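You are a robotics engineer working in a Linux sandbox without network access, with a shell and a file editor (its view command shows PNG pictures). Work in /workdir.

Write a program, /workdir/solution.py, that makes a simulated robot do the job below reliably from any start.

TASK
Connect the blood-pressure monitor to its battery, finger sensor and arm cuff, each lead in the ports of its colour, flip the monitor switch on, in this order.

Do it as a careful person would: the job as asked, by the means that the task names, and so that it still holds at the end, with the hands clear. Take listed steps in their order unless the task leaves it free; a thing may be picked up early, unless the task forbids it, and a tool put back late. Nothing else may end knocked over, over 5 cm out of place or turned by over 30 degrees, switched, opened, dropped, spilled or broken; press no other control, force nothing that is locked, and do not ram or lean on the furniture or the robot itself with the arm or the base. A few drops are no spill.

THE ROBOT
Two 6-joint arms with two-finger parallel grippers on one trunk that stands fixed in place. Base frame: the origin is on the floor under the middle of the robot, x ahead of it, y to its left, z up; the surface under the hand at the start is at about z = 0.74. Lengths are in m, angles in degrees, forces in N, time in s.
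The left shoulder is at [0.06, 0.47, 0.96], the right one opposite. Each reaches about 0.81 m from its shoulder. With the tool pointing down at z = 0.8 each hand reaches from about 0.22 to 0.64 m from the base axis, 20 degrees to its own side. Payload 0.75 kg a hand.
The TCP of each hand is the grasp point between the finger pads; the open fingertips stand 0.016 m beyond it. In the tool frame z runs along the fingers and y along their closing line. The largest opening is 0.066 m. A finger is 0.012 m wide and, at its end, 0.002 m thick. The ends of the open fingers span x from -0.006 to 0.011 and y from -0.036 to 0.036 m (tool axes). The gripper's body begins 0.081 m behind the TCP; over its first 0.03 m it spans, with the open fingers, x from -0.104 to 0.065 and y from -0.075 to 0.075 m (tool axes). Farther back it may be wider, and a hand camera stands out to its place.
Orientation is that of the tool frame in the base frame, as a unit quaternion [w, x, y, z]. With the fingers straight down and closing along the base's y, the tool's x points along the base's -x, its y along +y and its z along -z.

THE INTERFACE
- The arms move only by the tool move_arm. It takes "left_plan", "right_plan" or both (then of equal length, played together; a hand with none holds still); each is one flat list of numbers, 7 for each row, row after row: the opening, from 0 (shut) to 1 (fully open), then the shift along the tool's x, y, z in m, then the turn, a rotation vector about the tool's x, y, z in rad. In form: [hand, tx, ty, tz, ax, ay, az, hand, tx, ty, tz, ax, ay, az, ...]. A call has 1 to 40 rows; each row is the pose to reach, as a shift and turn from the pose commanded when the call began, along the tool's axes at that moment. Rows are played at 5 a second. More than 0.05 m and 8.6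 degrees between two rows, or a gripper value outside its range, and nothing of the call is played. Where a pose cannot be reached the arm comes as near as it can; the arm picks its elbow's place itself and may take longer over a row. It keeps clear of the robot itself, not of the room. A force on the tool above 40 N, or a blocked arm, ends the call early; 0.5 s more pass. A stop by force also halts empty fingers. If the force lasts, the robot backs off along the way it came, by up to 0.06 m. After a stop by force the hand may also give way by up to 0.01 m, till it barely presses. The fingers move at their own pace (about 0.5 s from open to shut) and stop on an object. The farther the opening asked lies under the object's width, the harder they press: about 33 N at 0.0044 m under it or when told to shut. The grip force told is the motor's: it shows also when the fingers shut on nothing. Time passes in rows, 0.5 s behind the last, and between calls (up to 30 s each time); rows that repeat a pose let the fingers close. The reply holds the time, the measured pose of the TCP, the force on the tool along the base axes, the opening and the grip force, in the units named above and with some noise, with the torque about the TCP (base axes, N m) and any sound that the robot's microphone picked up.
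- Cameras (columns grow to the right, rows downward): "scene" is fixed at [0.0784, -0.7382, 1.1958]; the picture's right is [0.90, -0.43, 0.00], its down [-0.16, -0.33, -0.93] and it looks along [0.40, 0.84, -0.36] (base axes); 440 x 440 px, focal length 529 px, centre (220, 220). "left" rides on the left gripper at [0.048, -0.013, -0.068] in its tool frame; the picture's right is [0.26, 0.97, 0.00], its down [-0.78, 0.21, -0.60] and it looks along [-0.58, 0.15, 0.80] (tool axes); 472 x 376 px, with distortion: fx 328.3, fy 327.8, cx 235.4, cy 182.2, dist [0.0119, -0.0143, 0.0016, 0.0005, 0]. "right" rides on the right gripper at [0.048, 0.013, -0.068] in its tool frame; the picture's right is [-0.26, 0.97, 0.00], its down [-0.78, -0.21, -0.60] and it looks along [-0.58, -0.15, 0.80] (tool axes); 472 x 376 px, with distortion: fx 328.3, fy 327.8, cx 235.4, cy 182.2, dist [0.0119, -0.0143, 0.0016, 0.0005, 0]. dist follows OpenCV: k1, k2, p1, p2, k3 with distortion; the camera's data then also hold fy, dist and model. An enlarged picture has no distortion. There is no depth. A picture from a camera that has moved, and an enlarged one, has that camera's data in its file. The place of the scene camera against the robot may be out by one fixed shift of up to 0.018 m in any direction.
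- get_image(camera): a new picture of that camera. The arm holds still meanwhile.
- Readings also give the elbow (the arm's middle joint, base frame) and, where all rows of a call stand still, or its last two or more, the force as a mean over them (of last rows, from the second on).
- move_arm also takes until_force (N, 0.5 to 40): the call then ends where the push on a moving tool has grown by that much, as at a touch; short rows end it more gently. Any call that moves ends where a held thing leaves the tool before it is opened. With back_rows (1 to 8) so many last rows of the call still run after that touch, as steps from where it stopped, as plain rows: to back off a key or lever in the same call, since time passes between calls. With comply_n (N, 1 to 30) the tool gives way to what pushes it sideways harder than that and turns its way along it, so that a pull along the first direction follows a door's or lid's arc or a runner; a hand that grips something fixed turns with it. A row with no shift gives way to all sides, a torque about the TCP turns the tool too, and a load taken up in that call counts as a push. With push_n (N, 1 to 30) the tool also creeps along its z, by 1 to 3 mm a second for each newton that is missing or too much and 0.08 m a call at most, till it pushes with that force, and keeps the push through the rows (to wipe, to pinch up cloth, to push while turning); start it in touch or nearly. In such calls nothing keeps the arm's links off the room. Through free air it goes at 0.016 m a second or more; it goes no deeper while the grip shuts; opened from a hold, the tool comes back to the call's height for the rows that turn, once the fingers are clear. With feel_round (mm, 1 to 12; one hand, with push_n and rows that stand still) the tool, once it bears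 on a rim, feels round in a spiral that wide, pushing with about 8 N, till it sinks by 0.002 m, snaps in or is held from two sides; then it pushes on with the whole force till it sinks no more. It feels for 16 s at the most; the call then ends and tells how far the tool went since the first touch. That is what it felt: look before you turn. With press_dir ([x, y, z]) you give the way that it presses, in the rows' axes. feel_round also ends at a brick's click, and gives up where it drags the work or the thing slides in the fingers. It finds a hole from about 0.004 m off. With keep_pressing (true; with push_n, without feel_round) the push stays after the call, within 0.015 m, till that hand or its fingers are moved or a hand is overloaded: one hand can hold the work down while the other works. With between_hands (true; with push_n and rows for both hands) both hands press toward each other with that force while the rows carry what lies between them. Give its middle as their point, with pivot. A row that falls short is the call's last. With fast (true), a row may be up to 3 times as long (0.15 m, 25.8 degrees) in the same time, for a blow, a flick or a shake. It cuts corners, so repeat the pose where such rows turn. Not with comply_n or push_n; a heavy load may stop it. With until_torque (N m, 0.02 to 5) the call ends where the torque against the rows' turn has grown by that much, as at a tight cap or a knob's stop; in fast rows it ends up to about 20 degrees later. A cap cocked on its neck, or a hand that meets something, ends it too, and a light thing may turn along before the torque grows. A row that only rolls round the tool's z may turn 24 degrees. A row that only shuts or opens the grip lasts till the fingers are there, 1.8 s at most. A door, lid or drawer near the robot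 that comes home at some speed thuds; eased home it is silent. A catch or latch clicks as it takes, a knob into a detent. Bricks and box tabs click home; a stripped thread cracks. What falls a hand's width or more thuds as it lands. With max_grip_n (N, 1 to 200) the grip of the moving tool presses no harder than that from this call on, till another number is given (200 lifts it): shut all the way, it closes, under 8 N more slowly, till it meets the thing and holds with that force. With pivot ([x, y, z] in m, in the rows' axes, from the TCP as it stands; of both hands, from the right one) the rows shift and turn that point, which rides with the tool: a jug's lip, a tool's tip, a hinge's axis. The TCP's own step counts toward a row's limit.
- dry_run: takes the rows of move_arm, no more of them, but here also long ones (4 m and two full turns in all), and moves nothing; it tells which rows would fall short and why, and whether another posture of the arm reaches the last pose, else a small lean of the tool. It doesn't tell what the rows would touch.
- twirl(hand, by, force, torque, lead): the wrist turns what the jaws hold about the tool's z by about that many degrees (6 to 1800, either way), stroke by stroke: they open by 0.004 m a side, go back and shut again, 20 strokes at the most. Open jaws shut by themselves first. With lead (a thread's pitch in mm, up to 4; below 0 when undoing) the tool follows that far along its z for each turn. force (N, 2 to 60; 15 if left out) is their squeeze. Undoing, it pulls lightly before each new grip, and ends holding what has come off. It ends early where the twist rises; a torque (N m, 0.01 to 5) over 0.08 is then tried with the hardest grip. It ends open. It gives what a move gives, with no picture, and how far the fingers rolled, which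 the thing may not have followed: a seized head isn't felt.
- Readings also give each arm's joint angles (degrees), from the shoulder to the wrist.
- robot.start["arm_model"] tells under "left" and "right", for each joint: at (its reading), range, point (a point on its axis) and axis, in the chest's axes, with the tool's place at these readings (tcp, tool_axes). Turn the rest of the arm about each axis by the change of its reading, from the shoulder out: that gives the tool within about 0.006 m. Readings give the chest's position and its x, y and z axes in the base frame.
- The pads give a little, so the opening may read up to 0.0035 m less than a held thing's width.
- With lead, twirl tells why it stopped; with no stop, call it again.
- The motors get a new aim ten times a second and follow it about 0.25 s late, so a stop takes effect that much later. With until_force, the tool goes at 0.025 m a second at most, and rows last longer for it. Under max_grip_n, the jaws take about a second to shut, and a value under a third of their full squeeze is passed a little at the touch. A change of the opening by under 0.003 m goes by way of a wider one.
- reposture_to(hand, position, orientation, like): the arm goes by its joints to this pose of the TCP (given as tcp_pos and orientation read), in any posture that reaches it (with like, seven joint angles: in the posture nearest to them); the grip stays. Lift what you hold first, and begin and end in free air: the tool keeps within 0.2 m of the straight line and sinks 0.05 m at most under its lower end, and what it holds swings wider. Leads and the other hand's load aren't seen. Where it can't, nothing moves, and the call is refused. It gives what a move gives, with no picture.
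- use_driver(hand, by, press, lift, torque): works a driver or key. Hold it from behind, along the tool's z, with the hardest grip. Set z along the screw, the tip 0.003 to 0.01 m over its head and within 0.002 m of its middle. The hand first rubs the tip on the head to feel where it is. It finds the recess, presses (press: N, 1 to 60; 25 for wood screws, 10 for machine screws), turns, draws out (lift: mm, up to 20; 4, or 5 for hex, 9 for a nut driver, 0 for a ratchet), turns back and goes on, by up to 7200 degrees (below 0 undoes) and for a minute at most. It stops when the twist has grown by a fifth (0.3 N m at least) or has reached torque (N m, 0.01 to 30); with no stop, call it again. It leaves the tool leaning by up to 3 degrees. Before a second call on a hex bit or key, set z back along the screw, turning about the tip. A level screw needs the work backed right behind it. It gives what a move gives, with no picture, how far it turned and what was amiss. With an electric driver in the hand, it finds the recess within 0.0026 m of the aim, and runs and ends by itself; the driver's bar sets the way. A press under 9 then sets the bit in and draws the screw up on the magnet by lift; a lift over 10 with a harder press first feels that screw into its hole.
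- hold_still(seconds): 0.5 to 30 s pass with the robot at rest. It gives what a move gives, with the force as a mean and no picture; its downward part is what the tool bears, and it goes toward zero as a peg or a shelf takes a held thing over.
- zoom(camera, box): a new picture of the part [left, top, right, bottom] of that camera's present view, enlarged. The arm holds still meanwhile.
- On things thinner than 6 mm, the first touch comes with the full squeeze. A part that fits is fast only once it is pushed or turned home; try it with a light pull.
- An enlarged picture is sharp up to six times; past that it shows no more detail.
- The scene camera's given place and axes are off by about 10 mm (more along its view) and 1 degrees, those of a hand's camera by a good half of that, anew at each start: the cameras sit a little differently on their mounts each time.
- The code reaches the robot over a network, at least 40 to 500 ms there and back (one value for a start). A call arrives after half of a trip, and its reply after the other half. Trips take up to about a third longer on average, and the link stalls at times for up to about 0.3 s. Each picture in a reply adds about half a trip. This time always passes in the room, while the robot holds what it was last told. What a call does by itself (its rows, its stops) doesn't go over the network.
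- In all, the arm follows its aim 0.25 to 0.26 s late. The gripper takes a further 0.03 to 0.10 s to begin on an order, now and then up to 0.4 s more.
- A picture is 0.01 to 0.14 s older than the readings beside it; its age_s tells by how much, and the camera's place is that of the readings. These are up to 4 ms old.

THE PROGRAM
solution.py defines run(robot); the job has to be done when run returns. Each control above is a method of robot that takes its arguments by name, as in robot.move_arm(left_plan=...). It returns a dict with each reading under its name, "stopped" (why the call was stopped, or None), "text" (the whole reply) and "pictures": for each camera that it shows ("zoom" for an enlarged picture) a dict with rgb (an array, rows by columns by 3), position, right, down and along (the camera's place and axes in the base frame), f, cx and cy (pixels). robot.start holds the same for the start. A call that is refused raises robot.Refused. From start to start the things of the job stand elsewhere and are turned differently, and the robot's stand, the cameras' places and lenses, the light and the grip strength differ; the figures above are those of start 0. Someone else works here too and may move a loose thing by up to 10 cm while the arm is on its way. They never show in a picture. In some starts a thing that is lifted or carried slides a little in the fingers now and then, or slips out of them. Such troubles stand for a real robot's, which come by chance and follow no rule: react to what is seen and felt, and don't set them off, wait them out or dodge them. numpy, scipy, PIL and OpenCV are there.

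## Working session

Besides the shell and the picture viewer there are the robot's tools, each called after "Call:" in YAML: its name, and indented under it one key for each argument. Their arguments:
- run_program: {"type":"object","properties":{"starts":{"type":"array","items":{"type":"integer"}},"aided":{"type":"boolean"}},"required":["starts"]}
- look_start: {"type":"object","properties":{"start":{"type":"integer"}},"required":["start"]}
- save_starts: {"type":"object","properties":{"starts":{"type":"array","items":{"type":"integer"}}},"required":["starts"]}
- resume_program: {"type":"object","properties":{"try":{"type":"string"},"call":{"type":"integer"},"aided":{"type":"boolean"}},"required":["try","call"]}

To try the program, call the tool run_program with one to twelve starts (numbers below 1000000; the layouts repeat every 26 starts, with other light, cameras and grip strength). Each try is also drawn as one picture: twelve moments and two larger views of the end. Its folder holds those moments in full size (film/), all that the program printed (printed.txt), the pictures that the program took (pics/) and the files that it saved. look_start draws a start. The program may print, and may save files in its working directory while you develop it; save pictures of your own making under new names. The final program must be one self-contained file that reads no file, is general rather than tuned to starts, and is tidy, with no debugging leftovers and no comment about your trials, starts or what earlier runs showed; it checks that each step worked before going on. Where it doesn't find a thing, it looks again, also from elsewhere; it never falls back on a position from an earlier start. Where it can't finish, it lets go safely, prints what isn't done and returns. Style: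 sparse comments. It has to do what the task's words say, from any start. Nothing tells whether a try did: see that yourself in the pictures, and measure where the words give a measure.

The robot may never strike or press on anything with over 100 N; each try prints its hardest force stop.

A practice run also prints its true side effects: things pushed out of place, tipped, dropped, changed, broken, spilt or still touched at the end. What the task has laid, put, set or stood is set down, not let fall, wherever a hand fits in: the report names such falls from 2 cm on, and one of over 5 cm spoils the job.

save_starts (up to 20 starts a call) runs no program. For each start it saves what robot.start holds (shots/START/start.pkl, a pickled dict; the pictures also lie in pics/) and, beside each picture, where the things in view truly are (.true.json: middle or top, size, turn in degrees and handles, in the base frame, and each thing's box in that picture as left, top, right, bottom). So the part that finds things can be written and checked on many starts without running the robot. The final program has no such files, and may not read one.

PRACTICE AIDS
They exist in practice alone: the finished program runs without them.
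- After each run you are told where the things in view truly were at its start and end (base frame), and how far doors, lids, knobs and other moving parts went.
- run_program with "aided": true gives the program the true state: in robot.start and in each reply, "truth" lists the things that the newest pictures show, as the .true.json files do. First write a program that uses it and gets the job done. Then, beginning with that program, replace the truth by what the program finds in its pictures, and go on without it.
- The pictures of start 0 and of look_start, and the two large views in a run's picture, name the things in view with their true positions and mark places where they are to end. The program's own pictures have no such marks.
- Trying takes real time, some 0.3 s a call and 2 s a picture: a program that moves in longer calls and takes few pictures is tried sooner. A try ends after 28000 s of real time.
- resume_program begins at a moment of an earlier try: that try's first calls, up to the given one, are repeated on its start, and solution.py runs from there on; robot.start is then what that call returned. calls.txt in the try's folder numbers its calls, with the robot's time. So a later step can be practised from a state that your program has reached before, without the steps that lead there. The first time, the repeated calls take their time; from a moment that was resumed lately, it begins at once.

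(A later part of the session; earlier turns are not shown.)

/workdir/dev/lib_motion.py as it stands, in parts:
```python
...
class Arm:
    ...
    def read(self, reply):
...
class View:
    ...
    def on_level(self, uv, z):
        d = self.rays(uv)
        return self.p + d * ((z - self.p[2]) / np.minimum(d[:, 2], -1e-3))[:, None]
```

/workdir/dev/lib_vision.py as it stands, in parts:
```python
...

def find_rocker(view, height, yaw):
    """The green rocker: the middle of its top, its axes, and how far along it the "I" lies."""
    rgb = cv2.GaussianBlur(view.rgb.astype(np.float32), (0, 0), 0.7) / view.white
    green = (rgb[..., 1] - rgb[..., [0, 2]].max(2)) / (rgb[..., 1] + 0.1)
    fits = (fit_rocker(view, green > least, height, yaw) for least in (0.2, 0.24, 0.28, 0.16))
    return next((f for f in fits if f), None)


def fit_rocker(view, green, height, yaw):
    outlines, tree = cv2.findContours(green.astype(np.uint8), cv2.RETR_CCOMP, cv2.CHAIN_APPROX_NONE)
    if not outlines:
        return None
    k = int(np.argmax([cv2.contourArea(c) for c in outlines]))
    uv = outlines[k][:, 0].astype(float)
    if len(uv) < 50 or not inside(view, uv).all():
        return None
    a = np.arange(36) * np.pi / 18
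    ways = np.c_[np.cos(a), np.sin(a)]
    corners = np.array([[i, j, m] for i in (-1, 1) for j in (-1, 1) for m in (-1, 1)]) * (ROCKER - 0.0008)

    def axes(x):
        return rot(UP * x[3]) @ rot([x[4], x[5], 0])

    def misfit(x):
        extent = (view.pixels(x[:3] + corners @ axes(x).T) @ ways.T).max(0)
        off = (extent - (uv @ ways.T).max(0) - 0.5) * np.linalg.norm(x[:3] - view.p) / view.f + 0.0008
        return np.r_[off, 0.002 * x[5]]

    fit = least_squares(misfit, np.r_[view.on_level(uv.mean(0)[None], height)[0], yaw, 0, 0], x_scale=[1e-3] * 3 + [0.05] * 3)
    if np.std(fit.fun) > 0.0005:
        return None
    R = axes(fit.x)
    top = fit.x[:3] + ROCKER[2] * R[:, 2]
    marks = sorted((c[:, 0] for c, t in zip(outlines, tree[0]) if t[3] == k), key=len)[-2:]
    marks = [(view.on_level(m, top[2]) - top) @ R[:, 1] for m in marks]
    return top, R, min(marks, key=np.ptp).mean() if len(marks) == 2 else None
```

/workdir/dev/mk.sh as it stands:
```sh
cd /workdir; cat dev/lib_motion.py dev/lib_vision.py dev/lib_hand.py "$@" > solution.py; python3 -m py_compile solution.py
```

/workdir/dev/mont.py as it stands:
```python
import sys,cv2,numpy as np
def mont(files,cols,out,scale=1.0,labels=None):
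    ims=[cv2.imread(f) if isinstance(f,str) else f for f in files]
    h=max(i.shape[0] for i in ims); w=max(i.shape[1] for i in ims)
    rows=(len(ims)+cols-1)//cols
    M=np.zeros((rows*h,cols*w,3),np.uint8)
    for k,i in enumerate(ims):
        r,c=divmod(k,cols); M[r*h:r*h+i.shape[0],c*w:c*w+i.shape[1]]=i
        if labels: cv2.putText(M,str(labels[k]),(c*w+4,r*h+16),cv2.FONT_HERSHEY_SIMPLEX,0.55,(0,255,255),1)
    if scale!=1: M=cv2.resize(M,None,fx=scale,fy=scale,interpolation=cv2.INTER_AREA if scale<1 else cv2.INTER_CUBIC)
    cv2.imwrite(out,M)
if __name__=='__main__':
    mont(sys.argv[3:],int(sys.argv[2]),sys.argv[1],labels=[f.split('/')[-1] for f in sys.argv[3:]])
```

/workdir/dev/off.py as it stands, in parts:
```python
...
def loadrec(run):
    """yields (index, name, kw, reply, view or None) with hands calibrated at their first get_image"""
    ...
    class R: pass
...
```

```bash
cd /workdir; cat dev/main.py
```

```text
TILT = np.radians(45)
LEADS = {"black": "battery", "blue": "finger sensor", "orange": "arm cuff"}
LOOKOUTS = (0.26, 0.08, -0.08, -0.26)
PORT_HEIGHT = TABLE + 0.045
EASY = 0.85


class PortLost(Failed):
    pass


def facing(axis, tilt=TILT, roll=0.0):
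    """Tool axes for a plug that points along the axis."""
    return rot(axis * roll) @ rot(UP * yaw_of(axis)) @ rot([0, -np.arcsin(axis[2]), 0]) @ attitude(0, tilt)


def level(axis):
    return heading(yaw_of(axis))


def grasp_point(colour, centre, axis):
    return centre - 0.0045 * axis + (0.0185 - PLUGS[colour][0]) * across(axis)[1]


def ease_at(hand, centre, axis, roll=0.0):
    return hand.ease(centre - 0.0045 * axis + 0.011 * UP, facing(axis, roll=roll))


class Port:
    def __init__(self, colour, centre):
        self.colour, self.centre, self.axis, self.taken = colour, centre, heading(0), False

    def roll(self, hand):
        """Rolling the hand about the plug, toward its shoulder, spares a stretched arm."""
        return -0.26 * hand.sign * (ease_at(hand, self.centre - 0.012 * self.axis, self.axis) < 1.15)

    def ease(self, hand):
        return ease_at(hand, self.centre - 0.012 * self.axis, self.axis, self.roll(hand))

    def measure(self, hand, taken):
        """Close looks with the open hand, till the whole ring shows straight ahead."""
        centre, axis, asides = self.centre, level(self.axis), [0.045, -0.045]
        for back in (0.105, 0.085, 0.085, 0.085, 0.085):
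            hand.move(centre - back * axis + 0.06 * UP, facing(axis))
            found = [f for f in find_rings(hand.look(), self.colour, centre, axis, 0.07)
                     if all(abs(f[1][1] - p.centre[1]) > 0.05 for p in taken)]
            if not found and not asides:
                break
            if not found:
                centre = self.centre + asides.pop() * across(axis)[0]
                continue
            _, guess, inward = max(found, key=lambda f: f[0] - 3 * np.linalg.norm(f[1] - centre))
            place, inward, share = refind_ring(hand.look_at(guess, 0.06), self.colour, guess, level(inward), 0.003,
                                               spans=(0.004, 0.003, 0.002, 0.001))
            note('port', place * 1e3, inward * 57.3, round(share, 2))  #D
            if share < 0.6 or inward[0] < 0.75 or abs(inward[2]) > 0.17:
                centre = np.array([centre[0], guess[1], centre[2]])
            elif share > 0.8 and np.linalg.norm(place - centre) < 0.03 and inward @ axis > np.cos(0.15):
                self.centre, self.axis = place, inward
                return
            else:
                centre, axis = place, level(inward)
        raise PortLost("port not seen")

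    def track(self, view, reach, depth_slack=0.00002):
        centre, _, share = refind_ring(view, self.colour, self.centre, self.axis, reach, spans=(0.002, 0.001, 0.001),
                                       turn_slack=0.002, depth_slack=depth_slack)
        note('track', (centre - self.centre) * 1e3, round(share, 2))  #D
        seen = share > 0.14 and abs((centre - self.centre) @ self.axis) < 0.015
        if seen:
            self.centre = centre
        return seen


class Plug:
    """A plug in a hand; its middle and tilt are in the tool frame."""

    def __init__(self, hand, colour, centre, axis):
        self.hand, self.colour = hand, colour
        self.radius, _, self.pin = PLUGS[colour]
        self.centre, axis = hand.R.T @ (centre - hand.p) * [1, 0, 1], hand.R.T @ axis
        self.tilt = np.arctan2(axis[2], -axis[0])
        self.trail = [(hand.p, hand.R)]

    def tip(self):
        return self.centre + (HALF_BODY + self.pin) * held_axis(self.tilt)

    def held(self):
        return self.hand.gap > 2 * self.radius - 0.004

    def look(self, refit_over=np.inf):
        """A picture past the plug, after making sure that it still sits as it was gripped."""
        hand = self.hand
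        if not self.held() or hand.gap > 2 * self.radius + 0.0005:
            raise Failed("plug not gripped cleanly")
        view = hand.look_at(hand.p + hand.R @ self.centre + 0.003 * UP, 0.06)
        drop = rear_drop(view, self.colour, self.centre, self.tilt)
        note('drop', round(drop * 1e3, 1), round(hand.gap * 1e3, 1))  #D
        if abs(drop) > 0.0022:
            raise Failed("plug slid in the fingers")
        if abs(drop) >= refit_over:
            centre, tilt, shares = fit_held(view, self.colour, self.centre, self.tilt)
            note('held', centre * 1e3, round(np.degrees(tilt), 1), (shares * 100).astype(int))  #D
            if min(shares) > 0.4:
                self.centre, self.tilt = centre, tilt
        p, R, _ = view.hand
        view.load = p + rims(self.colour, self.centre, self.tilt)[0] @ R.T
        return view

    def offset(self, port):
        """How deep the pin's tip is in the port, and how far it is off its axis."""
        off = self.hand.p + self.hand.R @ self.tip() - port.centre
        return off @ port.axis, off - (off @ port.axis) * port.axis

    def carry(self, p, R=None):
        self.hand.move(p, R, step=0.015)
        self.trail.append((self.hand.p, self.hand.R))

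    def line_up(self, port):
        """Stand off the port with the wrist already set for the entry; gives each joint's way in."""
        hand, R = self.hand, facing(port.axis, self.tilt, port.roll(self.hand))
        path = hand.line(port.centre + 0.003 * port.axis - R @ self.tip(), R, 0.02)
        if path is None:
            raise Failed("port out of reach")
        q = path[-1]
        way = np.sign(np.linalg.solve(hand.kin.forward(q)[2], np.r_[port.axis, 0, 0, 0]))
        for _ in range(4):
            p, R, J = hand.kin.forward(q)
            q[:3] += np.linalg.solve(J[:3, :3], port.centre - 0.05 * port.axis - p - R @ self.tip())
        hand.move(*hand.kin.forward(q)[:2], step=0.01)
        return way

    def approach(self, port, way):
        if not port.track(self.look(refit_over=0.0012), 0.016, 0.003):
            raise PortLost("port lost from sight")
        for back, reach in ((0.034, 0.01), (0.02, 0.005)):
            self.hand.engage(self.tip(), port.centre - back * port.axis, port.axis, way)
            seen = port.track(self.look(), reach, 0.002 if back > 0.03 else 0.00002)
            note('aim', round(self.offset(port)[0] * 1e3, 1), self.offset(port)[1] * 1e3)  #D
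        if not seen:
            raise PortLost("port lost from sight")

    def feed(self, port, way):
        """Steer the pin into the hole in small steps, till it is in or bears on something."""
        hand, looks, behind = self.hand, [-0.0015, -0.0045, -0.01], 0.0
        for _ in range(32):
            if looks and self.offset(port)[0] > looks[-1]:
                looks.pop()
                port.track(self.look(), 0.003)
            depth, aside = self.offset(port)
            note('  feed', round(depth * 1e3, 1), aside * 1e3, round(behind * 1e3, 1), hand.force)  #D
            if depth > 0.0045 or behind > 0.002:
                return depth > -0.004
            if depth > -0.002 and np.linalg.norm(aside) > 0.003:
                return False
            step = np.clip(-0.2 * depth, 0.0008, 0.003)
            hand.creep(self.tip(), step * port.axis - 0.6 * aside, port.axis, way)
            behind = max(0.85 * behind + min(step + depth - self.offset(port)[0], 0.001), 0)
        return False

    def feel(self, port):
        """Feel round for a hole that the pin has just missed."""
        hand, depth = self.hand, self.offset(port)[0]
        if depth > 0.0045:
            return False
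        hand.relax()
        r = hand.play([hand.qc] * 3, push_n=6, feel_round=3, press_dir=held_axis(self.tilt).tolist())
        note('  FEEL', round(self.offset(port)[0] * 1e3, 1), self.offset(port)[1] * 1e3, hand.heard, r['stopped'][28:70])  #D
        return self.offset(port)[0] > depth + 0.0015

    def seat(self, port, way):
        """Press along the pin's axis, harder wherever it stalls, till it snaps home."""
        hand, R = self.hand, self.hand.R
        depth, step, force = self.offset(port)[0], 0.002, 2.0
        for _ in range(40):
            if "snap" in hand.heard or force > (22 if depth > 0.0045 else 8) or depth > self.pin + 0.008:
                break
            reply = hand.lean(hand.p + step * port.axis, R, way, force * port.axis)
            gain, depth = self.offset(port)[0] - depth, self.offset(port)[0]
            note('  push', round(force), round(depth * 1e3, 1), self.offset(port)[1] * 1e3, hand.force, hand.heard, 'STOP' if reply['stopped'] else '')  #D
            force += 3 * (gain < 0.001)
            step = np.clip(gain + 0.0005, 0.001, 0.003)
        return "snap" in hand.heard

    def insert(self, port):
        hand = self.hand
        for attempt in range(3):
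            way = self.line_up(port)
            hand.heard = ""
            try:
                self.approach(port, way)
                port.taken = self.feed(port, way) and (self.seat(port, way)
                                                       or attempt > 0 and self.feel(port) and self.seat(port, way))
            finally:
                hand.relax()
                if not port.taken:
                    note('MISS', self.colour)  #D
                    hand.move(hand.p - max(self.offset(port)[0] + 0.03, 0.005) * port.axis, step=0.004, touching=True)
            if port.taken:
                return
        raise Failed("plug would not go home")

    def put_back(self):
        if self.held():
            for p, R in self.trail[:0:-1]:
                self.hand.move(p, R, step=0.015, touching=True)
            self.set_down(*self.trail[0])

    def set_down(self, p, R):
        self.hand.move(p + 0.008 * UP, R, step=0.008, touching=True)
        self.hand.move(p - 0.001 * UP, R, step=0.004, touching=True)
        self.hand.relax()


def let_go(hand):
    hand.grip(0.028)
    hand.move(hand.p - 0.025 * level(hand.R[:, 2]) + 0.045 * UP, step=0.012, touching=True)


def sight(hand, colour, centre, axis, side):
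    """Find a plug again from close by; side tells which of two is meant: 1 the left one, -1 the right one."""
    aim, asides = centre, [0.05, -0.05]
    for _ in range(5):
        hand.move(aim - 0.078 * axis + 0.062 * UP, facing(axis))
        found = [f[1:] for f in find_plugs(hand.look(), colour, yaw_of(axis)) if np.linalg.norm(f[1] - centre) < 0.14][:2]
        note('plugs', *[((f[0] * 1e3).astype(int).tolist(), int(np.degrees(yaw_of(f[1])))) for f in found])  #D
        if found:
            place, way = max(found, key=lambda f: side * f[0][1] if side else -np.linalg.norm(f[0] - centre))
            if np.linalg.norm((place - aim)[:2]) < (0.03 if len(found) > abs(side) else 0.018):
                return refind_plug(hand.look_at(place, 0.06), colour, place, way, 0.004)
            aim, axis = np.r_[place[:2], centre[2]], level(way)
        elif asides:
            aim = centre + asides.pop() * across(axis)[0]
    raise Failed("plug not seen")


def pick(hand, colour, centre, axis, side):
    hand.opening = 1.0
    centre, axis, share = sight(hand, colour, centre, axis, side)
    for k in range(5):
        note('plug', hand.R.T @ (centre - hand.p) * 1e3, hand.R.T @ axis * 57.3, round(share, 2), hand.force)  #D
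        if share < 0.35:
            raise Failed("plug not clear")
        goal = grasp_point(colour, centre, axis)
        if k == 4 or k > 1 and np.linalg.norm(goal - hand.p) < 0.002:
            break
        hand.opening = (0.03 if k else 0.042) / MAX_GAP
        if k == 0:
            hand.move(goal + 0.02 * UP - 0.01 * axis, facing(level(axis)), 0.01)
        elif k == 1:
            hand.move(goal + 0.004 * UP, facing(axis), 0.005, touching=True)
        if k:
            hand.settle(goal)
            if hand.bearing():
                hand.relax()
        centre, axis, share = refind_plug(hand.look_at(centre, 0.065), colour, centre, axis, 0.007 if k else 0.014)
    plug = Plug(hand, colour, centre, axis)
    note('lying', plug.centre * 1e3, round(np.degrees(plug.tilt), 1))  #D
    if hand.grip(0)["stopped"]:
        hand.grip(0)
    return plug


def footprint(centre, axis, behind, ahead, half_width):
    a, b = np.meshgrid(np.arange(-behind, ahead, 0.003), np.arange(-half_width, half_width, 0.003))
    return centre + a.reshape(-1, 1) * axis + b.reshape(-1, 1) * across(axis)[0]


class Job:
    def __init__(self, robot):
        self.hands = [Hand(robot, "left"), Hand(robot, "right")]
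        self.ports = {colour: [] for colour in LEADS}
        self.near = dict.fromkeys(LEADS, 0.0)

    def lookout(self, y):
        hand, other = self.hands if y > 0 else self.hands[::-1]
        other.rise()
        hand.rise(y - 0.04 * hand.sign)
        return hand.look()

    def clear_hands(self):
        for hand in self.hands:
            hand.rise()

    def take(self, hand):
        self.hands[hand.sign > 0].rise()
        hand.stoop()

    def prepare(self):
        self.clear_hands()
        for hand in self.hands:
            for y in (0.24, 0.18, 0.12):
                hand.rise(y * hand.sign)
                if hand.calibrate():
                    break
        self.survey(LEADS)

    def survey(self, colours):
        views = [self.lookout(y) for y in LOOKOUTS]
        for colour in colours:
            rings = [f for y, view in zip(LOOKOUTS, views)
                     for f in find_rings(view, colour, np.array([0.52, y, PORT_HEIGHT]), heading(0), 0.13)]
            note(colour, *[(float(round(f[0], 2)), (f[1] * 1e3).astype(int).tolist()) for f in rings])  #D
            ports = self.taken(colour)
            for _, centre, _ in sorted(rings, key=lambda f: -f[0]):
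                if all(abs(centre[1] - p.centre[1]) > 0.065 for p in ports):
                    ports.append(Port(colour, centre))
            self.ports[colour] = sorted(ports[:2], key=lambda p: -p.centre[1])
            plugs = max((self.lying(view, colour) for view in views), key=len)
            if plugs:
                self.near[colour] = np.mean([c[1] for c, _ in plugs])

    def taken(self, colour):
        return [p for p in self.ports[colour] if p.taken]

    def monitor_ports(self):
        """The ports of the three colours that stand closest together."""
        if not all(self.ports.values()):
            raise PortLost("port not found")
        return min(itertools.product(*self.ports.values()), key=lambda t: np.ptp([p.centre[1] for p in t]))

    def lying(self, view, colour):
        found = find_plugs(view, colour)[:2 - len(self.taken(colour))]
        return sorted(((np.r_[c[:2], TABLE + 0.007], level(a)) for _, c, a in found), key=lambda f: -f[0][1])

    def loose_plugs(self, colour):
        """A view of the lead's loose plugs, and their places from left to right."""
        best, places = (None, []), [self.near[colour] + d for d in (0, 0.05, -0.05)] + list(LOOKOUTS)
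        for k, y in enumerate(np.clip(places, -0.3, 0.3)):
            view = self.lookout(y)
            found = self.lying(view, colour)
            note('loose', colour, round(y, 2), *[((c * 1e3).astype(int).tolist(), int(np.degrees(yaw_of(a)))) for c, a in found])  #D
            if len(found) > len(best[1]):
                best = view, found
            if len(best[1]) + len(self.taken(colour)) == 2 or best[1] and k == 2:
                break
        if not best[1]:
            raise Failed("plug not found")
        self.near[colour] = np.mean([c[1] for c, _ in best[1]])
        return best

    def free_spot(self, view, colour, centre, aim, hands):
        """A clear place near the aim, and a heading, at which all these hands can grip a plug."""
        clutter = np.any([tint(view, c) > 0.5 for c in LEADS if c != colour], axis=0) * (1 - view.finger_mask())
        others = [c for _, c, _ in find_plugs(view, colour) if np.linalg.norm((c - centre)[:2]) > 0.02]
        spots = []
        for dx, dy, yaw in itertools.product(np.arange(-0.04, 0.041, 0.02), np.arange(-0.02, 0.021, 0.01), (0.35, 0.55, 0.1)):
            spot, axis = np.array([aim[0] + dx, aim[1] + dy, centre[2]]), heading(yaw)
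            crowd = sum(max(0.055 - abs((spot - c) @ across(axis)[0]), 0) for c in others if abs(c[0] - spot[0]) < 0.07)
            cost = 0.3 * abs(dx) + abs(dy) + 0.02 * abs(yaw - 0.35) + 2 * crowd
            spots.append((cost + 0.3 * sample(clutter, view.pixels(footprint(spot, axis, 0.03, 0.03, 0.022))).mean(), spot, axis))
        for _, spot, axis in sorted(spots, key=lambda s: s[0]):
            if all(ease_at(hand, spot, axis) > EASY + 0.1 for hand in hands):
                return spot, axis
        raise Failed("no place for the plug")

    def move_plug(self, view, colour, centre, axis, side, aim, wanted):
        """Lay a plug near the aim, where the wanted hand can get at it."""
        hand = max(self.hands, key=lambda h: min(ease_at(h, centre, axis), ease_at(h, np.r_[aim, centre[2]], heading(0.35))))
        spot, way = self.free_spot(view, colour, centre, aim, {hand, wanted})
        note('move', hand.side, spot * 1e3, round(np.degrees(yaw_of(way))))  #D
        self.take(hand)
        plug = pick(hand, colour, centre, axis, side)
        try:
            goal, R = hand.p + spot - centre, facing(way, plug.tilt)
            plug.carry(hand.p + 0.025 * UP)
            plug.carry(goal + 0.025 * UP, R)
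            plug.set_down(goal, R)
        except Failed:
            plug.put_back()
            raise
        finally:
            let_go(hand)
        self.near[colour] = spot[1]

    def stow(self, regardless=False):
        """Lay the cuff lead's plugs before their monitor port, where the other leads will not hang over them."""
        for _ in range(5):
            try:
                view, plugs = self.loose_plugs("orange")
                port = self.monitor_ports()[2]
                rings = find_rings(view, "orange", port.centre, heading(0), 0.08)
                y = (rings[0][1] if rings else port.centre)[1]
                note('stow', round(y, 3))  #D
                if len(plugs) == 2 and (regardless or plugs[0][0][1] < y + 0.015):
                    self.move_plug(view, "orange", *plugs[0], 1, (0.39, y + 0.035), self.hands[0])
                    regardless = False
                elif plugs[-1][0][1] < y - 0.045 or ease_at(self.hands[1], *plugs[-1]) < EASY + 0.1:
                    self.move_plug(view, "orange", *plugs[-1], -1, (0.40, y - 0.022), self.hands[1])
                else:
                    return
            except Failed as error:
                note('FAILED stow', error)  #D
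                continue

    def connect_end(self, colour):
        ports = [p for p in self.ports[colour] if not p.taken]
        view, plugs = self.loose_plugs(colour)
        crossing = (tint(view, "orange") > 0.5).astype(float)
        if colour != "orange" and any(sample(crossing, view.pixels(footprint(*p, 0.022, 0.013, 0.01))).mean() > 0.05 for p in plugs):
            note('CROSSED')  #D
            self.stow(regardless=True)
            view, plugs = self.loose_plugs(colour)
        side, (centre, axis) = 0, plugs[0]
        port = min(ports, key=lambda p: np.linalg.norm(p.centre - centre))
        if len(plugs) == 2:
            # First the end that need not pass the other plug, else the one with the shorter way.
            k = min((0, 1), key=lambda k: np.linalg.norm(ports[k].centre - plugs[k][0])
                    + ((ports[k].centre[1] - plugs[1 - k][0][1]) * (1 - 2 * k) < 0))
            side, port, (centre, axis) = 1 - 2 * k, ports[k], plugs[k]
            self.near[colour] = plugs[1 - k][0][1]
        hand = max(self.hands, key=lambda h: min(port.ease(h), ease_at(h, centre, axis)) + 0.01 * port.ease(h))
        if port.ease(hand) < EASY - 0.2 or ease_at(hand, centre, axis) < EASY:
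            hand = max(self.hands, key=port.ease)
            if ease_at(hand, centre, axis) < EASY:
                return self.move_plug(view, colour, centre, axis, side, (0.39, 0.04), hand)
        self.take(hand)
        port.measure(hand, self.taken(colour))
        plug = pick(hand, colour, centre, axis, side)
        try:
            plug.carry(hand.p + 0.033 * UP)
            plug.look(refit_over=0)
            if abs(hand.p[1] - port.centre[1]) > 0.07:
                lane = min(hand.p[0], *(p.centre[0] - 0.115 for ports in self.ports.values() for p in ports))
                height = hand.p[2] + 0.028 * (colour == "orange")
                plug.carry([lane, hand.p[1], height])
                plug.carry([lane, port.centre[1], height], facing(level(port.axis)))
            plug.insert(port)
        except Failed:
            plug.put_back()
            raise
        finally:
            let_go(hand)

    def connect(self, colour):
        for _ in range(9):
            note('==', colour)  #D
            try:
                if len(self.ports[colour]) < 2:
                    raise PortLost("port not found")
                self.connect_end(colour)
            except Failed as error:
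                note('FAILED', colour, error)  #D
                if isinstance(error, PortLost):
                    self.survey([colour])
            if len(self.taken(colour)) == 2:
                return
        raise Failed(f"the {colour} lead would not go in")

    def find_switch(self):
        ports = self.monitor_ports()
        axis = level(sum(p.axis for p in ports))
        guess = np.mean([p.centre for p in ports], axis=0) + 0.04 * axis + 0.13 * UP
        self.clear_hands()
        hand = self.hands[int(guess[1] < 0.14)]
        for aside in (-0.06, 0.0, -0.12, 0.06):
            target = guess + aside * across(axis)[0]
            way = level(target - hand.kin.points[0])
            hand.move(target - 0.12 * way + 0.10 * UP, attitude(yaw_of(way), 0.55))
            found = find_rocker(hand.look(), guess[2], yaw_of(axis))
            if found:
                return hand, found[0], found[1]
        raise Failed("switch not found")

    def flip_switch(self):
        hand, top, R = self.find_switch()
        way = level(top - hand.kin.points[0])
        pose, finger = attitude(yaw_of(way), TILT), np.array([0.0087, 0, 0.0154])

        def observe():
            found = find_rocker(hand.look_at(top, 0.075), top[2], yaw_of(R[:, 0]))
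            note('rocker', found and (found[0] * 1e3, found[1][2] * 57.3, found[2]))  #D
            return found if found and found[2] else None

        def stand_over():
            for back, up in ((0.035, 0.06), (0.045, 0.08), (0.025, 0.05)):
                hand.move(top - back * way + up * UP, pose, 0.01)
                if found := observe():
                    return found
            raise Failed("switch not clear")

        top, R, mark = stand_over()
        if R[2, 1] * mark < 0:
            return True
        hand.grip(0)
        try:
            spot = top + np.sign(mark) * 0.0105 * R[:, 1]
            hand.move(spot + 0.022 * UP - pose @ finger, pose, 0.008)
            top, R, _ = observe() or (top, R, mark)
            spot, hand.heard = top + np.sign(mark) * 0.0105 * R[:, 1], ""
            for down in np.arange(-0.009, 0.016, 0.003):
                hand.move(spot - down * UP - pose @ finger, pose, 0.004, touching=True)
                note('  press', round(down, 3), (hand.p + hand.R @ finger - spot) * 1e3, hand.force, hand.heard)  #D
                if "click" in hand.heard or hand.force[2] > 22:
                    break
        finally:
            hand.move(hand.p + 0.03 * UP, pose, 0.012, touching=True)
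            hand.grip(MAX_GAP)
        top, R, mark = stand_over()
        return R[2, 1] * mark < 0

    def switch_on(self):
        for _ in range(4):
            try:
                if self.flip_switch():
                    return
            except Failed as error:
                note('FAILED switch', error)  #D
                continue
        raise Failed("the switch is not seen to be on")


def run(robot):
    job = Job(robot)
    left = [f"{colour} lead to the {device}" for colour, device in LEADS.items()] + ["monitor switch"]
    try:
        job.prepare()
        for colour in LEADS:
            if colour == "blue":
                job.stow()
            job.connect(colour)
            left.pop(0)
        job.switch_on()
        left.pop(0)
        note('taken ALL')  #D
    except (Failed, robot.Refused) as error:
        print(f"Not done: {', '.join(left)} ({error})")
    job.clear_hands()
```

```bash
cd /workdir; cat dev/off.py dev/o3.py dev/o2.py dev/v1.py dev/tr.py dev/tx.py dev/hook.sh dev/replay.py; ls runs | tail -20; grep -n rocker runs/014*/notes.txt
```

```text
import sys,pickle,glob,json,time
for f in ('lib_motion','lib_vision'): exec(open(f'/workdir/dev/{f}.py').read())
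from mont import mont
np.set_printoptions(precision=2,suppress=True,linewidth=170)
def q2R(q):
    w,*v=unit(q); return rot(2*np.arctan2(np.linalg.norm(v),w)*unit(v))
def bright(v): return np.ascontiguousarray((255*(v.rgb[...,::-1]/255.)**0.6).astype(np.uint8))
def dots(im,uv,c=(0,0,255),r=1):
    for u in uv:
        if np.all(np.abs(u)<5000): cv2.circle(im,tuple(np.round(u).astype(int)),r,c,-1)
def startview(s,side):
    st=pickle.load(open(f'/workdir/shots/{s}/start.pkl','rb'))
    p,R,gap=np.array(st[side+'_tcp_pos']),q2R(st[side+'_orientation']),st[side+'_finger_gap']
    v=View(st['pictures'][side]).moved(R.T,-R.T@p)
    m,q=fit_mount(v,gap); w=m.moved(R,p); w.hand=(p,R,gap)
    w.white=np.median(w.rgb[:100,140:330].reshape(-1,3),axis=0)
    return w,q,(m.p-v.p)*1e3
def truth(s):
    th={}
    for c in ['scene','left','right']:
        for t in json.load(open(f'/workdir/shots/{s}/pics/000_{c}.true.json'))['things']: th[(t['name'],tuple(t['centre']))]=t
    return list(th.values())
def loadlog(run):
    out=[]
    for tag,d,a in pickle.load(open(glob.glob(f'/workdir/runs/{run}*/log.pkl')[0],'rb')):
        v=View.__new__(View); v.__dict__=d; out.append((tag,v,a))
    return out
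exec(open('/workdir/dev/lib_hand.py').read())
def run(robot): pass
exec(open('/workdir/dev/rec.py').read())
def loadrec(run):
    """yields (index, name, kw, reply, view or None) with hands calibrated at their first get_image"""
    old=pickle.load(open(glob.glob(f'/workdir/runs/{run}*/rec.pkl')[0],'rb'))
    class R: pass
    rb=R(); rb.start=_unpack(old['start'])
    H={s:Hand(rb,s) for s in('left','right')}; done=set(); out=[]
    for i,(n,kw,r) in enumerate(old['log']):
        if isinstance(r,str): continue
        r=_unpack(r); v=None
        if n=='move_arm':
            for s,h in H.items():
                h.read(r)
                if s+'_plan' in kw: h.opening=kw[s+'_plan'][-7]
        elif n in('get_image','zoom') and kw['camera']!='scene':
            h=H[kw['camera']]; pic=list(r['pictures'].values())[0]
            if h.side not in done:
                done.add(h.side); h.look=lambda h=h,pic=pic:h.placed(pic); h.calibrate()
            v=h.placed(pic); v.side=h.side; v.opening=h.opening
        out.append((i+1,n,kw,r,v))
    return out
from off import *
for run,I in(('014_start8',(448,450)),('014_start0',(523,525,529,534))):
    Z={i:v for i,n,kw,r,v in loadrec(run) if v}
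    for i in I: f=find_rocker(Z[i],0.915,0); print(i,f and (f[0]*1e3,f[1][2]*57.3,f[2]))
from off import *
import re
for run in('014_start8','014_start0','014_start17'):
    L=loadrec(run); Z={i:(v,r) for i,n,kw,r,v in L if v}
    N=open(glob.glob(f'/workdir/runs/{run}/notes.txt')[0]).read().split('\n'); col=None; ref=None; out=[]
    for l in N:
        if ' == ' in l: col=l.split()[2]
        m=re.match(r' *(\d+) (lying|held) \[(.*?)\] ([\d.]+)',l)
        if not m: continue
        i=int(m[1]); c=np.array(m[3].split(),float)*1e-3; t=np.radians(float(m[4]))
        if m[2]=='lying': ref=(c,t); first=True; out.append(f'| {col}{i}:'); continue
        out.append('%.1f'%(rear_drop(Z[i][0],col,*ref)*1e3))
        if first: ref=(c,t); first=False
    print(run,*out)
    for i,(v,r) in Z.items():
        if v.hand[0][2]>0.9 and v.f>500 or i in(523,395,448) and v.hand[0][2]>.9:
            f=find_rocker(v,0.915,0); print('  rocker',i,f and (f[0]*1e3,f[1][2]*57.3,f[2]))
    if run=='014_start0':
        for i in(15,17,23,27,34,60,98): print(i,[(round(s,2),(c*1e3).round().tolist(),round(np.degrees(yaw_of(a)))) for s,c,a in find_plugs(Z[i][0],'black',0.6 if i in(23,34,60) else None)])
    seated,lying=[],[]
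    for i,(v,r) in Z.items():
        if v.hand[0][2]>0.93 and v.f<500 and v.hand[1][2,2]<-.99 and i>100 and i%2:
            for col in PLUGS:
                T=[np.array(t['centre']) for t in r['truth'] if t['name']==col+' plug']
                for s,c,a in find_plugs(v,col):
                    t=min(T,key=lambda t:np.linalg.norm(t-c)) if T else np.zeros(3)
                    (seated if t[2]>0.77 or np.linalg.norm(t-c)>.05 else lying).append((col[:3],round(s,2),round(c[2]*1e3)))
    print('  seated',seated); print('  lying z',min(l[2] for l in lying),max(l[2] for l in lying),'score',min(l[1] for l in lying))
from off import *
run=sys.argv[1]; Z={i:v for i,n,kw,r,v in loadrec(run) if v}; sel=eval(sys.argv[2])
mont([bright(Z[i]) for i in sel],int(sys.argv[3]) if len(sys.argv)>3 else 4,'m.png',float(sys.argv[4]) if len(sys.argv)>4 else 0.75,labels=sel)
import sys,pickle,glob,numpy as np
old=pickle.load(open(glob.glob(f'/workdir/runs/{sys.argv[1]}*/rec.pkl')[0],'rb')); last={}
for i,(n,kw,r) in enumerate(old['log']):
    if isinstance(r,str): print(i+1,'REFUSED',n,r[:150]); continue
    if r.get('stopped'): print(i+1,'STOP',r['stopped'][:70])
    if not r['pictures']: continue
    for t in r.get('truth',[]):
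        if t['name'] in('battery pack','blood-pressure monitor','finger sensor','arm cuff'):
            v=np.r_[np.array(t['centre'][:2])*1e3,t['yaw']+90]
            if t['name'] not in last or np.abs(v-last[t['name']]).max()>1.5: print(i+1,t['name'],v.round()); last[t['name']]=v
import sys,pickle,glob,numpy as np
old=pickle.load(open(glob.glob(f'/workdir/runs/{sys.argv[1]}*/rec.pkl')[0],'rb'))
np.set_printoptions(precision=1,suppress=True,linewidth=200)
for i in eval(sys.argv[2]):
    n,kw,r=old['log'][i-1]
    if isinstance(r,str): print(i,n,r); continue
    side=[k[:-5] for k in kw if k.endswith('_plan')]
    if not side: print(i,n,kw.get('camera')); continue
    s=side[0]; pl=np.reshape(kw[s+'_plan'],(-1,7))
    print(i,s,len(pl),'open %.2f'%pl[-1,0],pl[-1,1:4]*1e3,'p',np.array(r[s+'_tcp_pos'])*1e3,'F',r[s+'_wrist_force'],'gap',r[s+'_finger_gap'],r[s+'_grip_force'],np.array(r[s+'_joint angles'])[[0,1,3,4,5,6]] if len(sys.argv)>3 else '',(r['stopped'] or '')[:int(sys.argv[3]) if len(sys.argv)>3 else 20],[l for l in r['text'].split('\n') if l.startswith('heard')] or '')
# usage: hook.sh RUN N hookfile   (old run's own code + fresh rec.py + hook)
cd /workdir; sed '/^# ---- dev only ----/,$d' runs/$1_*/solution.py > solution.py; cat dev/rec.py dev/$3 >> solution.py; echo "REPLAY=('$1',$2)" >> solution.py; python3 -m py_compile solution.py
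"""offline replay of a run with its own solution.py; usage: g=load('012'); patch; go(g,'012')"""
import glob,sys
def load(run,own=True):
    g={'__name__':'sol'}; f=glob.glob(f'/workdir/runs/{run}*/solution.py')[0] if own else '/workdir/solution.py'
    exec(compile(open(f).read(),f,'exec'),g); return g
def go(g,run,n=10**6):
    import pickle
    g['REPLAY']=(run,min(n,len(pickle.load(open(glob.glob(f'/workdir/runs/{run}*/rec.pkl')[0],'rb'))['log'])))
    try: g['run'](None)
    except SystemExit as e: print(e)
003_start0
004_start7
005_start8
006_start1
006_start8
007_start8
008_start8
009_start8
010_start8
011_start8
012_start17
013_start17
014_start0
014_start17
014_start8
015_start0
runs/014_start0/notes.txt:342:525 rocker (array([574.2, -14. , 921.5]), array([ 2.1, -8.9, 56.6]), np.float64(-0.006862935633195951))
runs/014_start0/notes.txt:345:534 rocker (array([574.4, -15.9, 921.8]), array([ 0.4, 10.5, 56.3]), np.float64(-0.010103068895916521))
runs/014_start17/notes.txt:267:397 rocker (array([550.9,  -6.9, 924.3]), array([ 4. , -8.2, 56.6]), np.float64(-0.0060908807534918435))
runs/014_start8/notes.txt:231:450 rocker None
```

```bash
cd /workdir/dev; cat > o4.py <<'E'
from off import *
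ims=[]
for run,I in(('014_start8',(448,450)),('014_start0',(523,525,529,534)),('014_start17',(395,397))):
    Z={i:v for i,n,kw,r,v in loadrec(run) if v}
    for i in I:
        if i in Z: ims.append(np.ascontiguousarray(Z[i].rgb[...,::-1])); print(i,Z[i].white)
mont(ims,4,'m.png',0.9)
E
python3 o4.py
```

```text
448 [83. 92. 97.]
450 [83. 92. 97.]
523 [67. 71. 69.]
525 [67. 71. 69.]
529 [67. 71. 69.]
534 [67. 71. 69.]
395 [82. 93. 94.]
397 [82. 93. 94.]
```

View /workdir/dev/m.png

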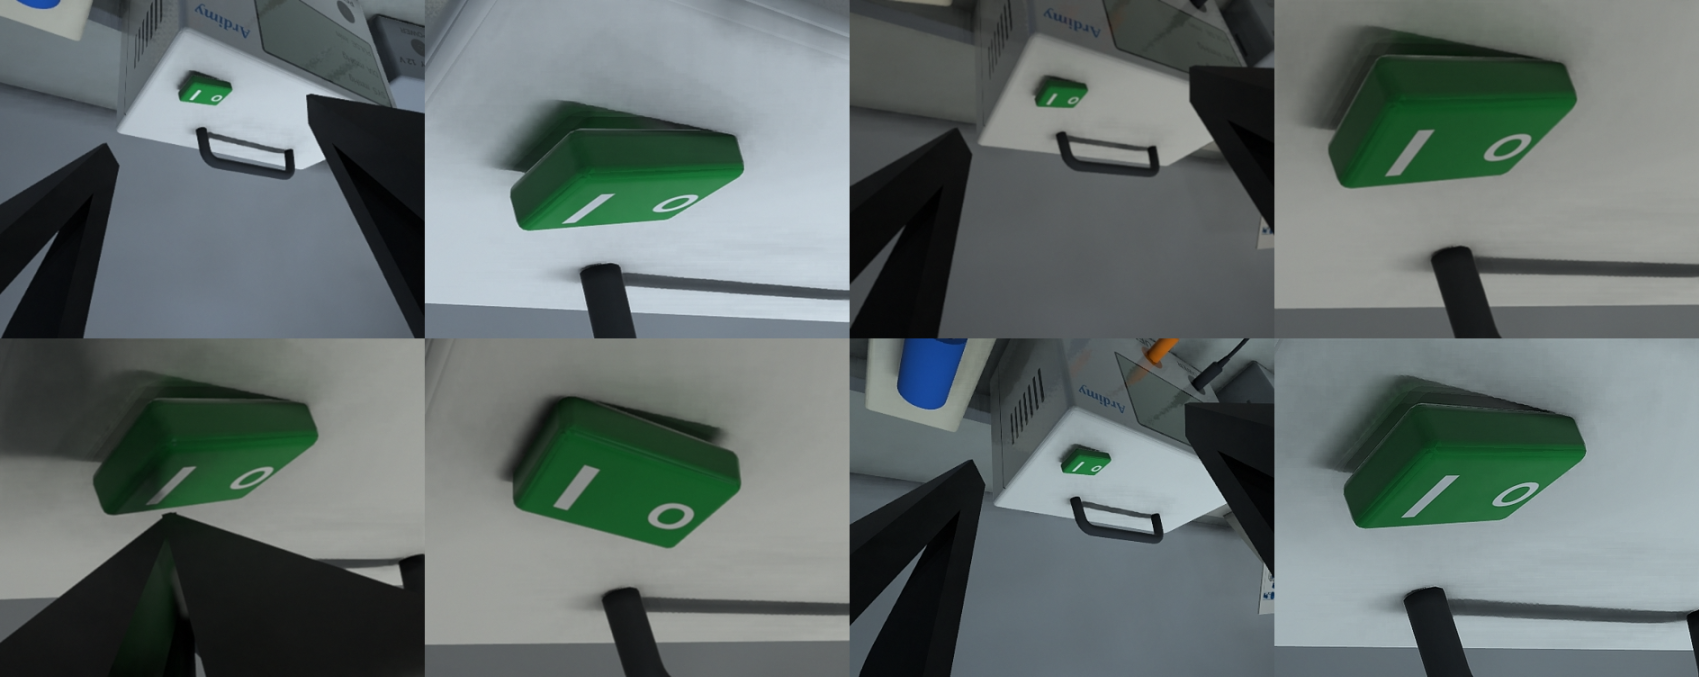

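```bash
cd /workdir/dev; python3 - <<'E'
s=open('lib_vision.py').read()
s=s.replace('''    outlines, tree = cv2.findContours(green.astype(np.uint8), cv2.RETR_CCOMP, cv2.CHAIN_APPROX_NONE)
    if not outlines:
        return None
    k = int(np.argmax([cv2.contourArea(c) for c in outlines]))
    uv = outlines[k][:, 0].astype(float)
''','''    outlines = blobs(green)
    if not outlines:
        return None
    uv = outlines[0].astype(float)
''')
s=s.replace('''    marks = sorted((c[:, 0] for c, t in zip(outlines, tree[0]) if t[3] == k), key=len)[-2:]
    marks = [(view.on_level(m, top[2]) - top) @ R[:, 1] for m in marks]
''','''    face = cv2.erode(cv2.fillConvexPoly(np.zeros(green.shape, np.uint8), cv2.convexHull(outlines[0]), 1), np.ones((5, 5)))
    marks = [(view.on_level(m, top[2]) - top) @ R[:, 1] for m in blobs(face & (view.rgb[..., 0] > view.white[0]))[:2]]
''')
s=s.replace('''def find_rocker(view''','''def blobs(mask):
    outlines = cv2.findContours(mask.astype(np.uint8), cv2.RETR_EXTERNAL, cv2.CHAIN_APPROX_NONE)[0]
    return [c[:, 0] for c in sorted(outlines, key=cv2.contourArea, reverse=True)]


def find_rocker(view''')
open('lib_vision.py','w').write(s)
E
cat > o3.py <<'E'
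from off import *
for run,I in(('014_start8',(448,450)),('014_start0',(523,525,529,534)),('014_start17',(395,397))):
    Z={i:v for i,n,kw,r,v in loadrec(run) if v}
    for i in I: f=find_rocker(Z[i],0.915,0); print(i,f and (f[0]*1e3,f[1][2]*57.3,f[2]))
E
python3 o3.py
```

```text
448 (array([577.34, -12.61, 909.19]), array([-1.19, -6.8 , 56.88]), np.float64(-0.008050089846647847))
450 (array([576.65, -14.69, 915.22]), array([-1.9 , -6.46, 56.9 ]), np.float64(-0.006850733023905084))
523 (array([578.87,  -4.11, 916.15]), array([ 1.08, -6.79, 56.89]), np.float64(-0.007560189771982101))
525 (array([574.25, -13.95, 921.5 ]), array([ 2.14, -8.92, 56.56]), np.float64(-0.006863916216715459))
529 (array([573.94, -14.3 , 921.73]), array([ 1.83, -8.22, 56.68]), np.float64(-0.005970794572658261))
534 (array([574.4 , -15.86, 921.81]), array([ 0.45, 10.49, 56.33]), np.float64(-0.010092118085541146))
395 (array([559.15,   1.91, 922.5 ]), array([ 3.29, -7.13, 56.76]), np.float64(-0.00706471672035878))
397 (array([550.89,  -6.93, 924.3 ]), array([ 4.04, -8.24, 56.56]), np.float64(-0.0061020594918675805))
```

```bash
cd /workdir; sh dev/mk.sh dev/main.py dev/rec.py
```

```text
(no output)
```

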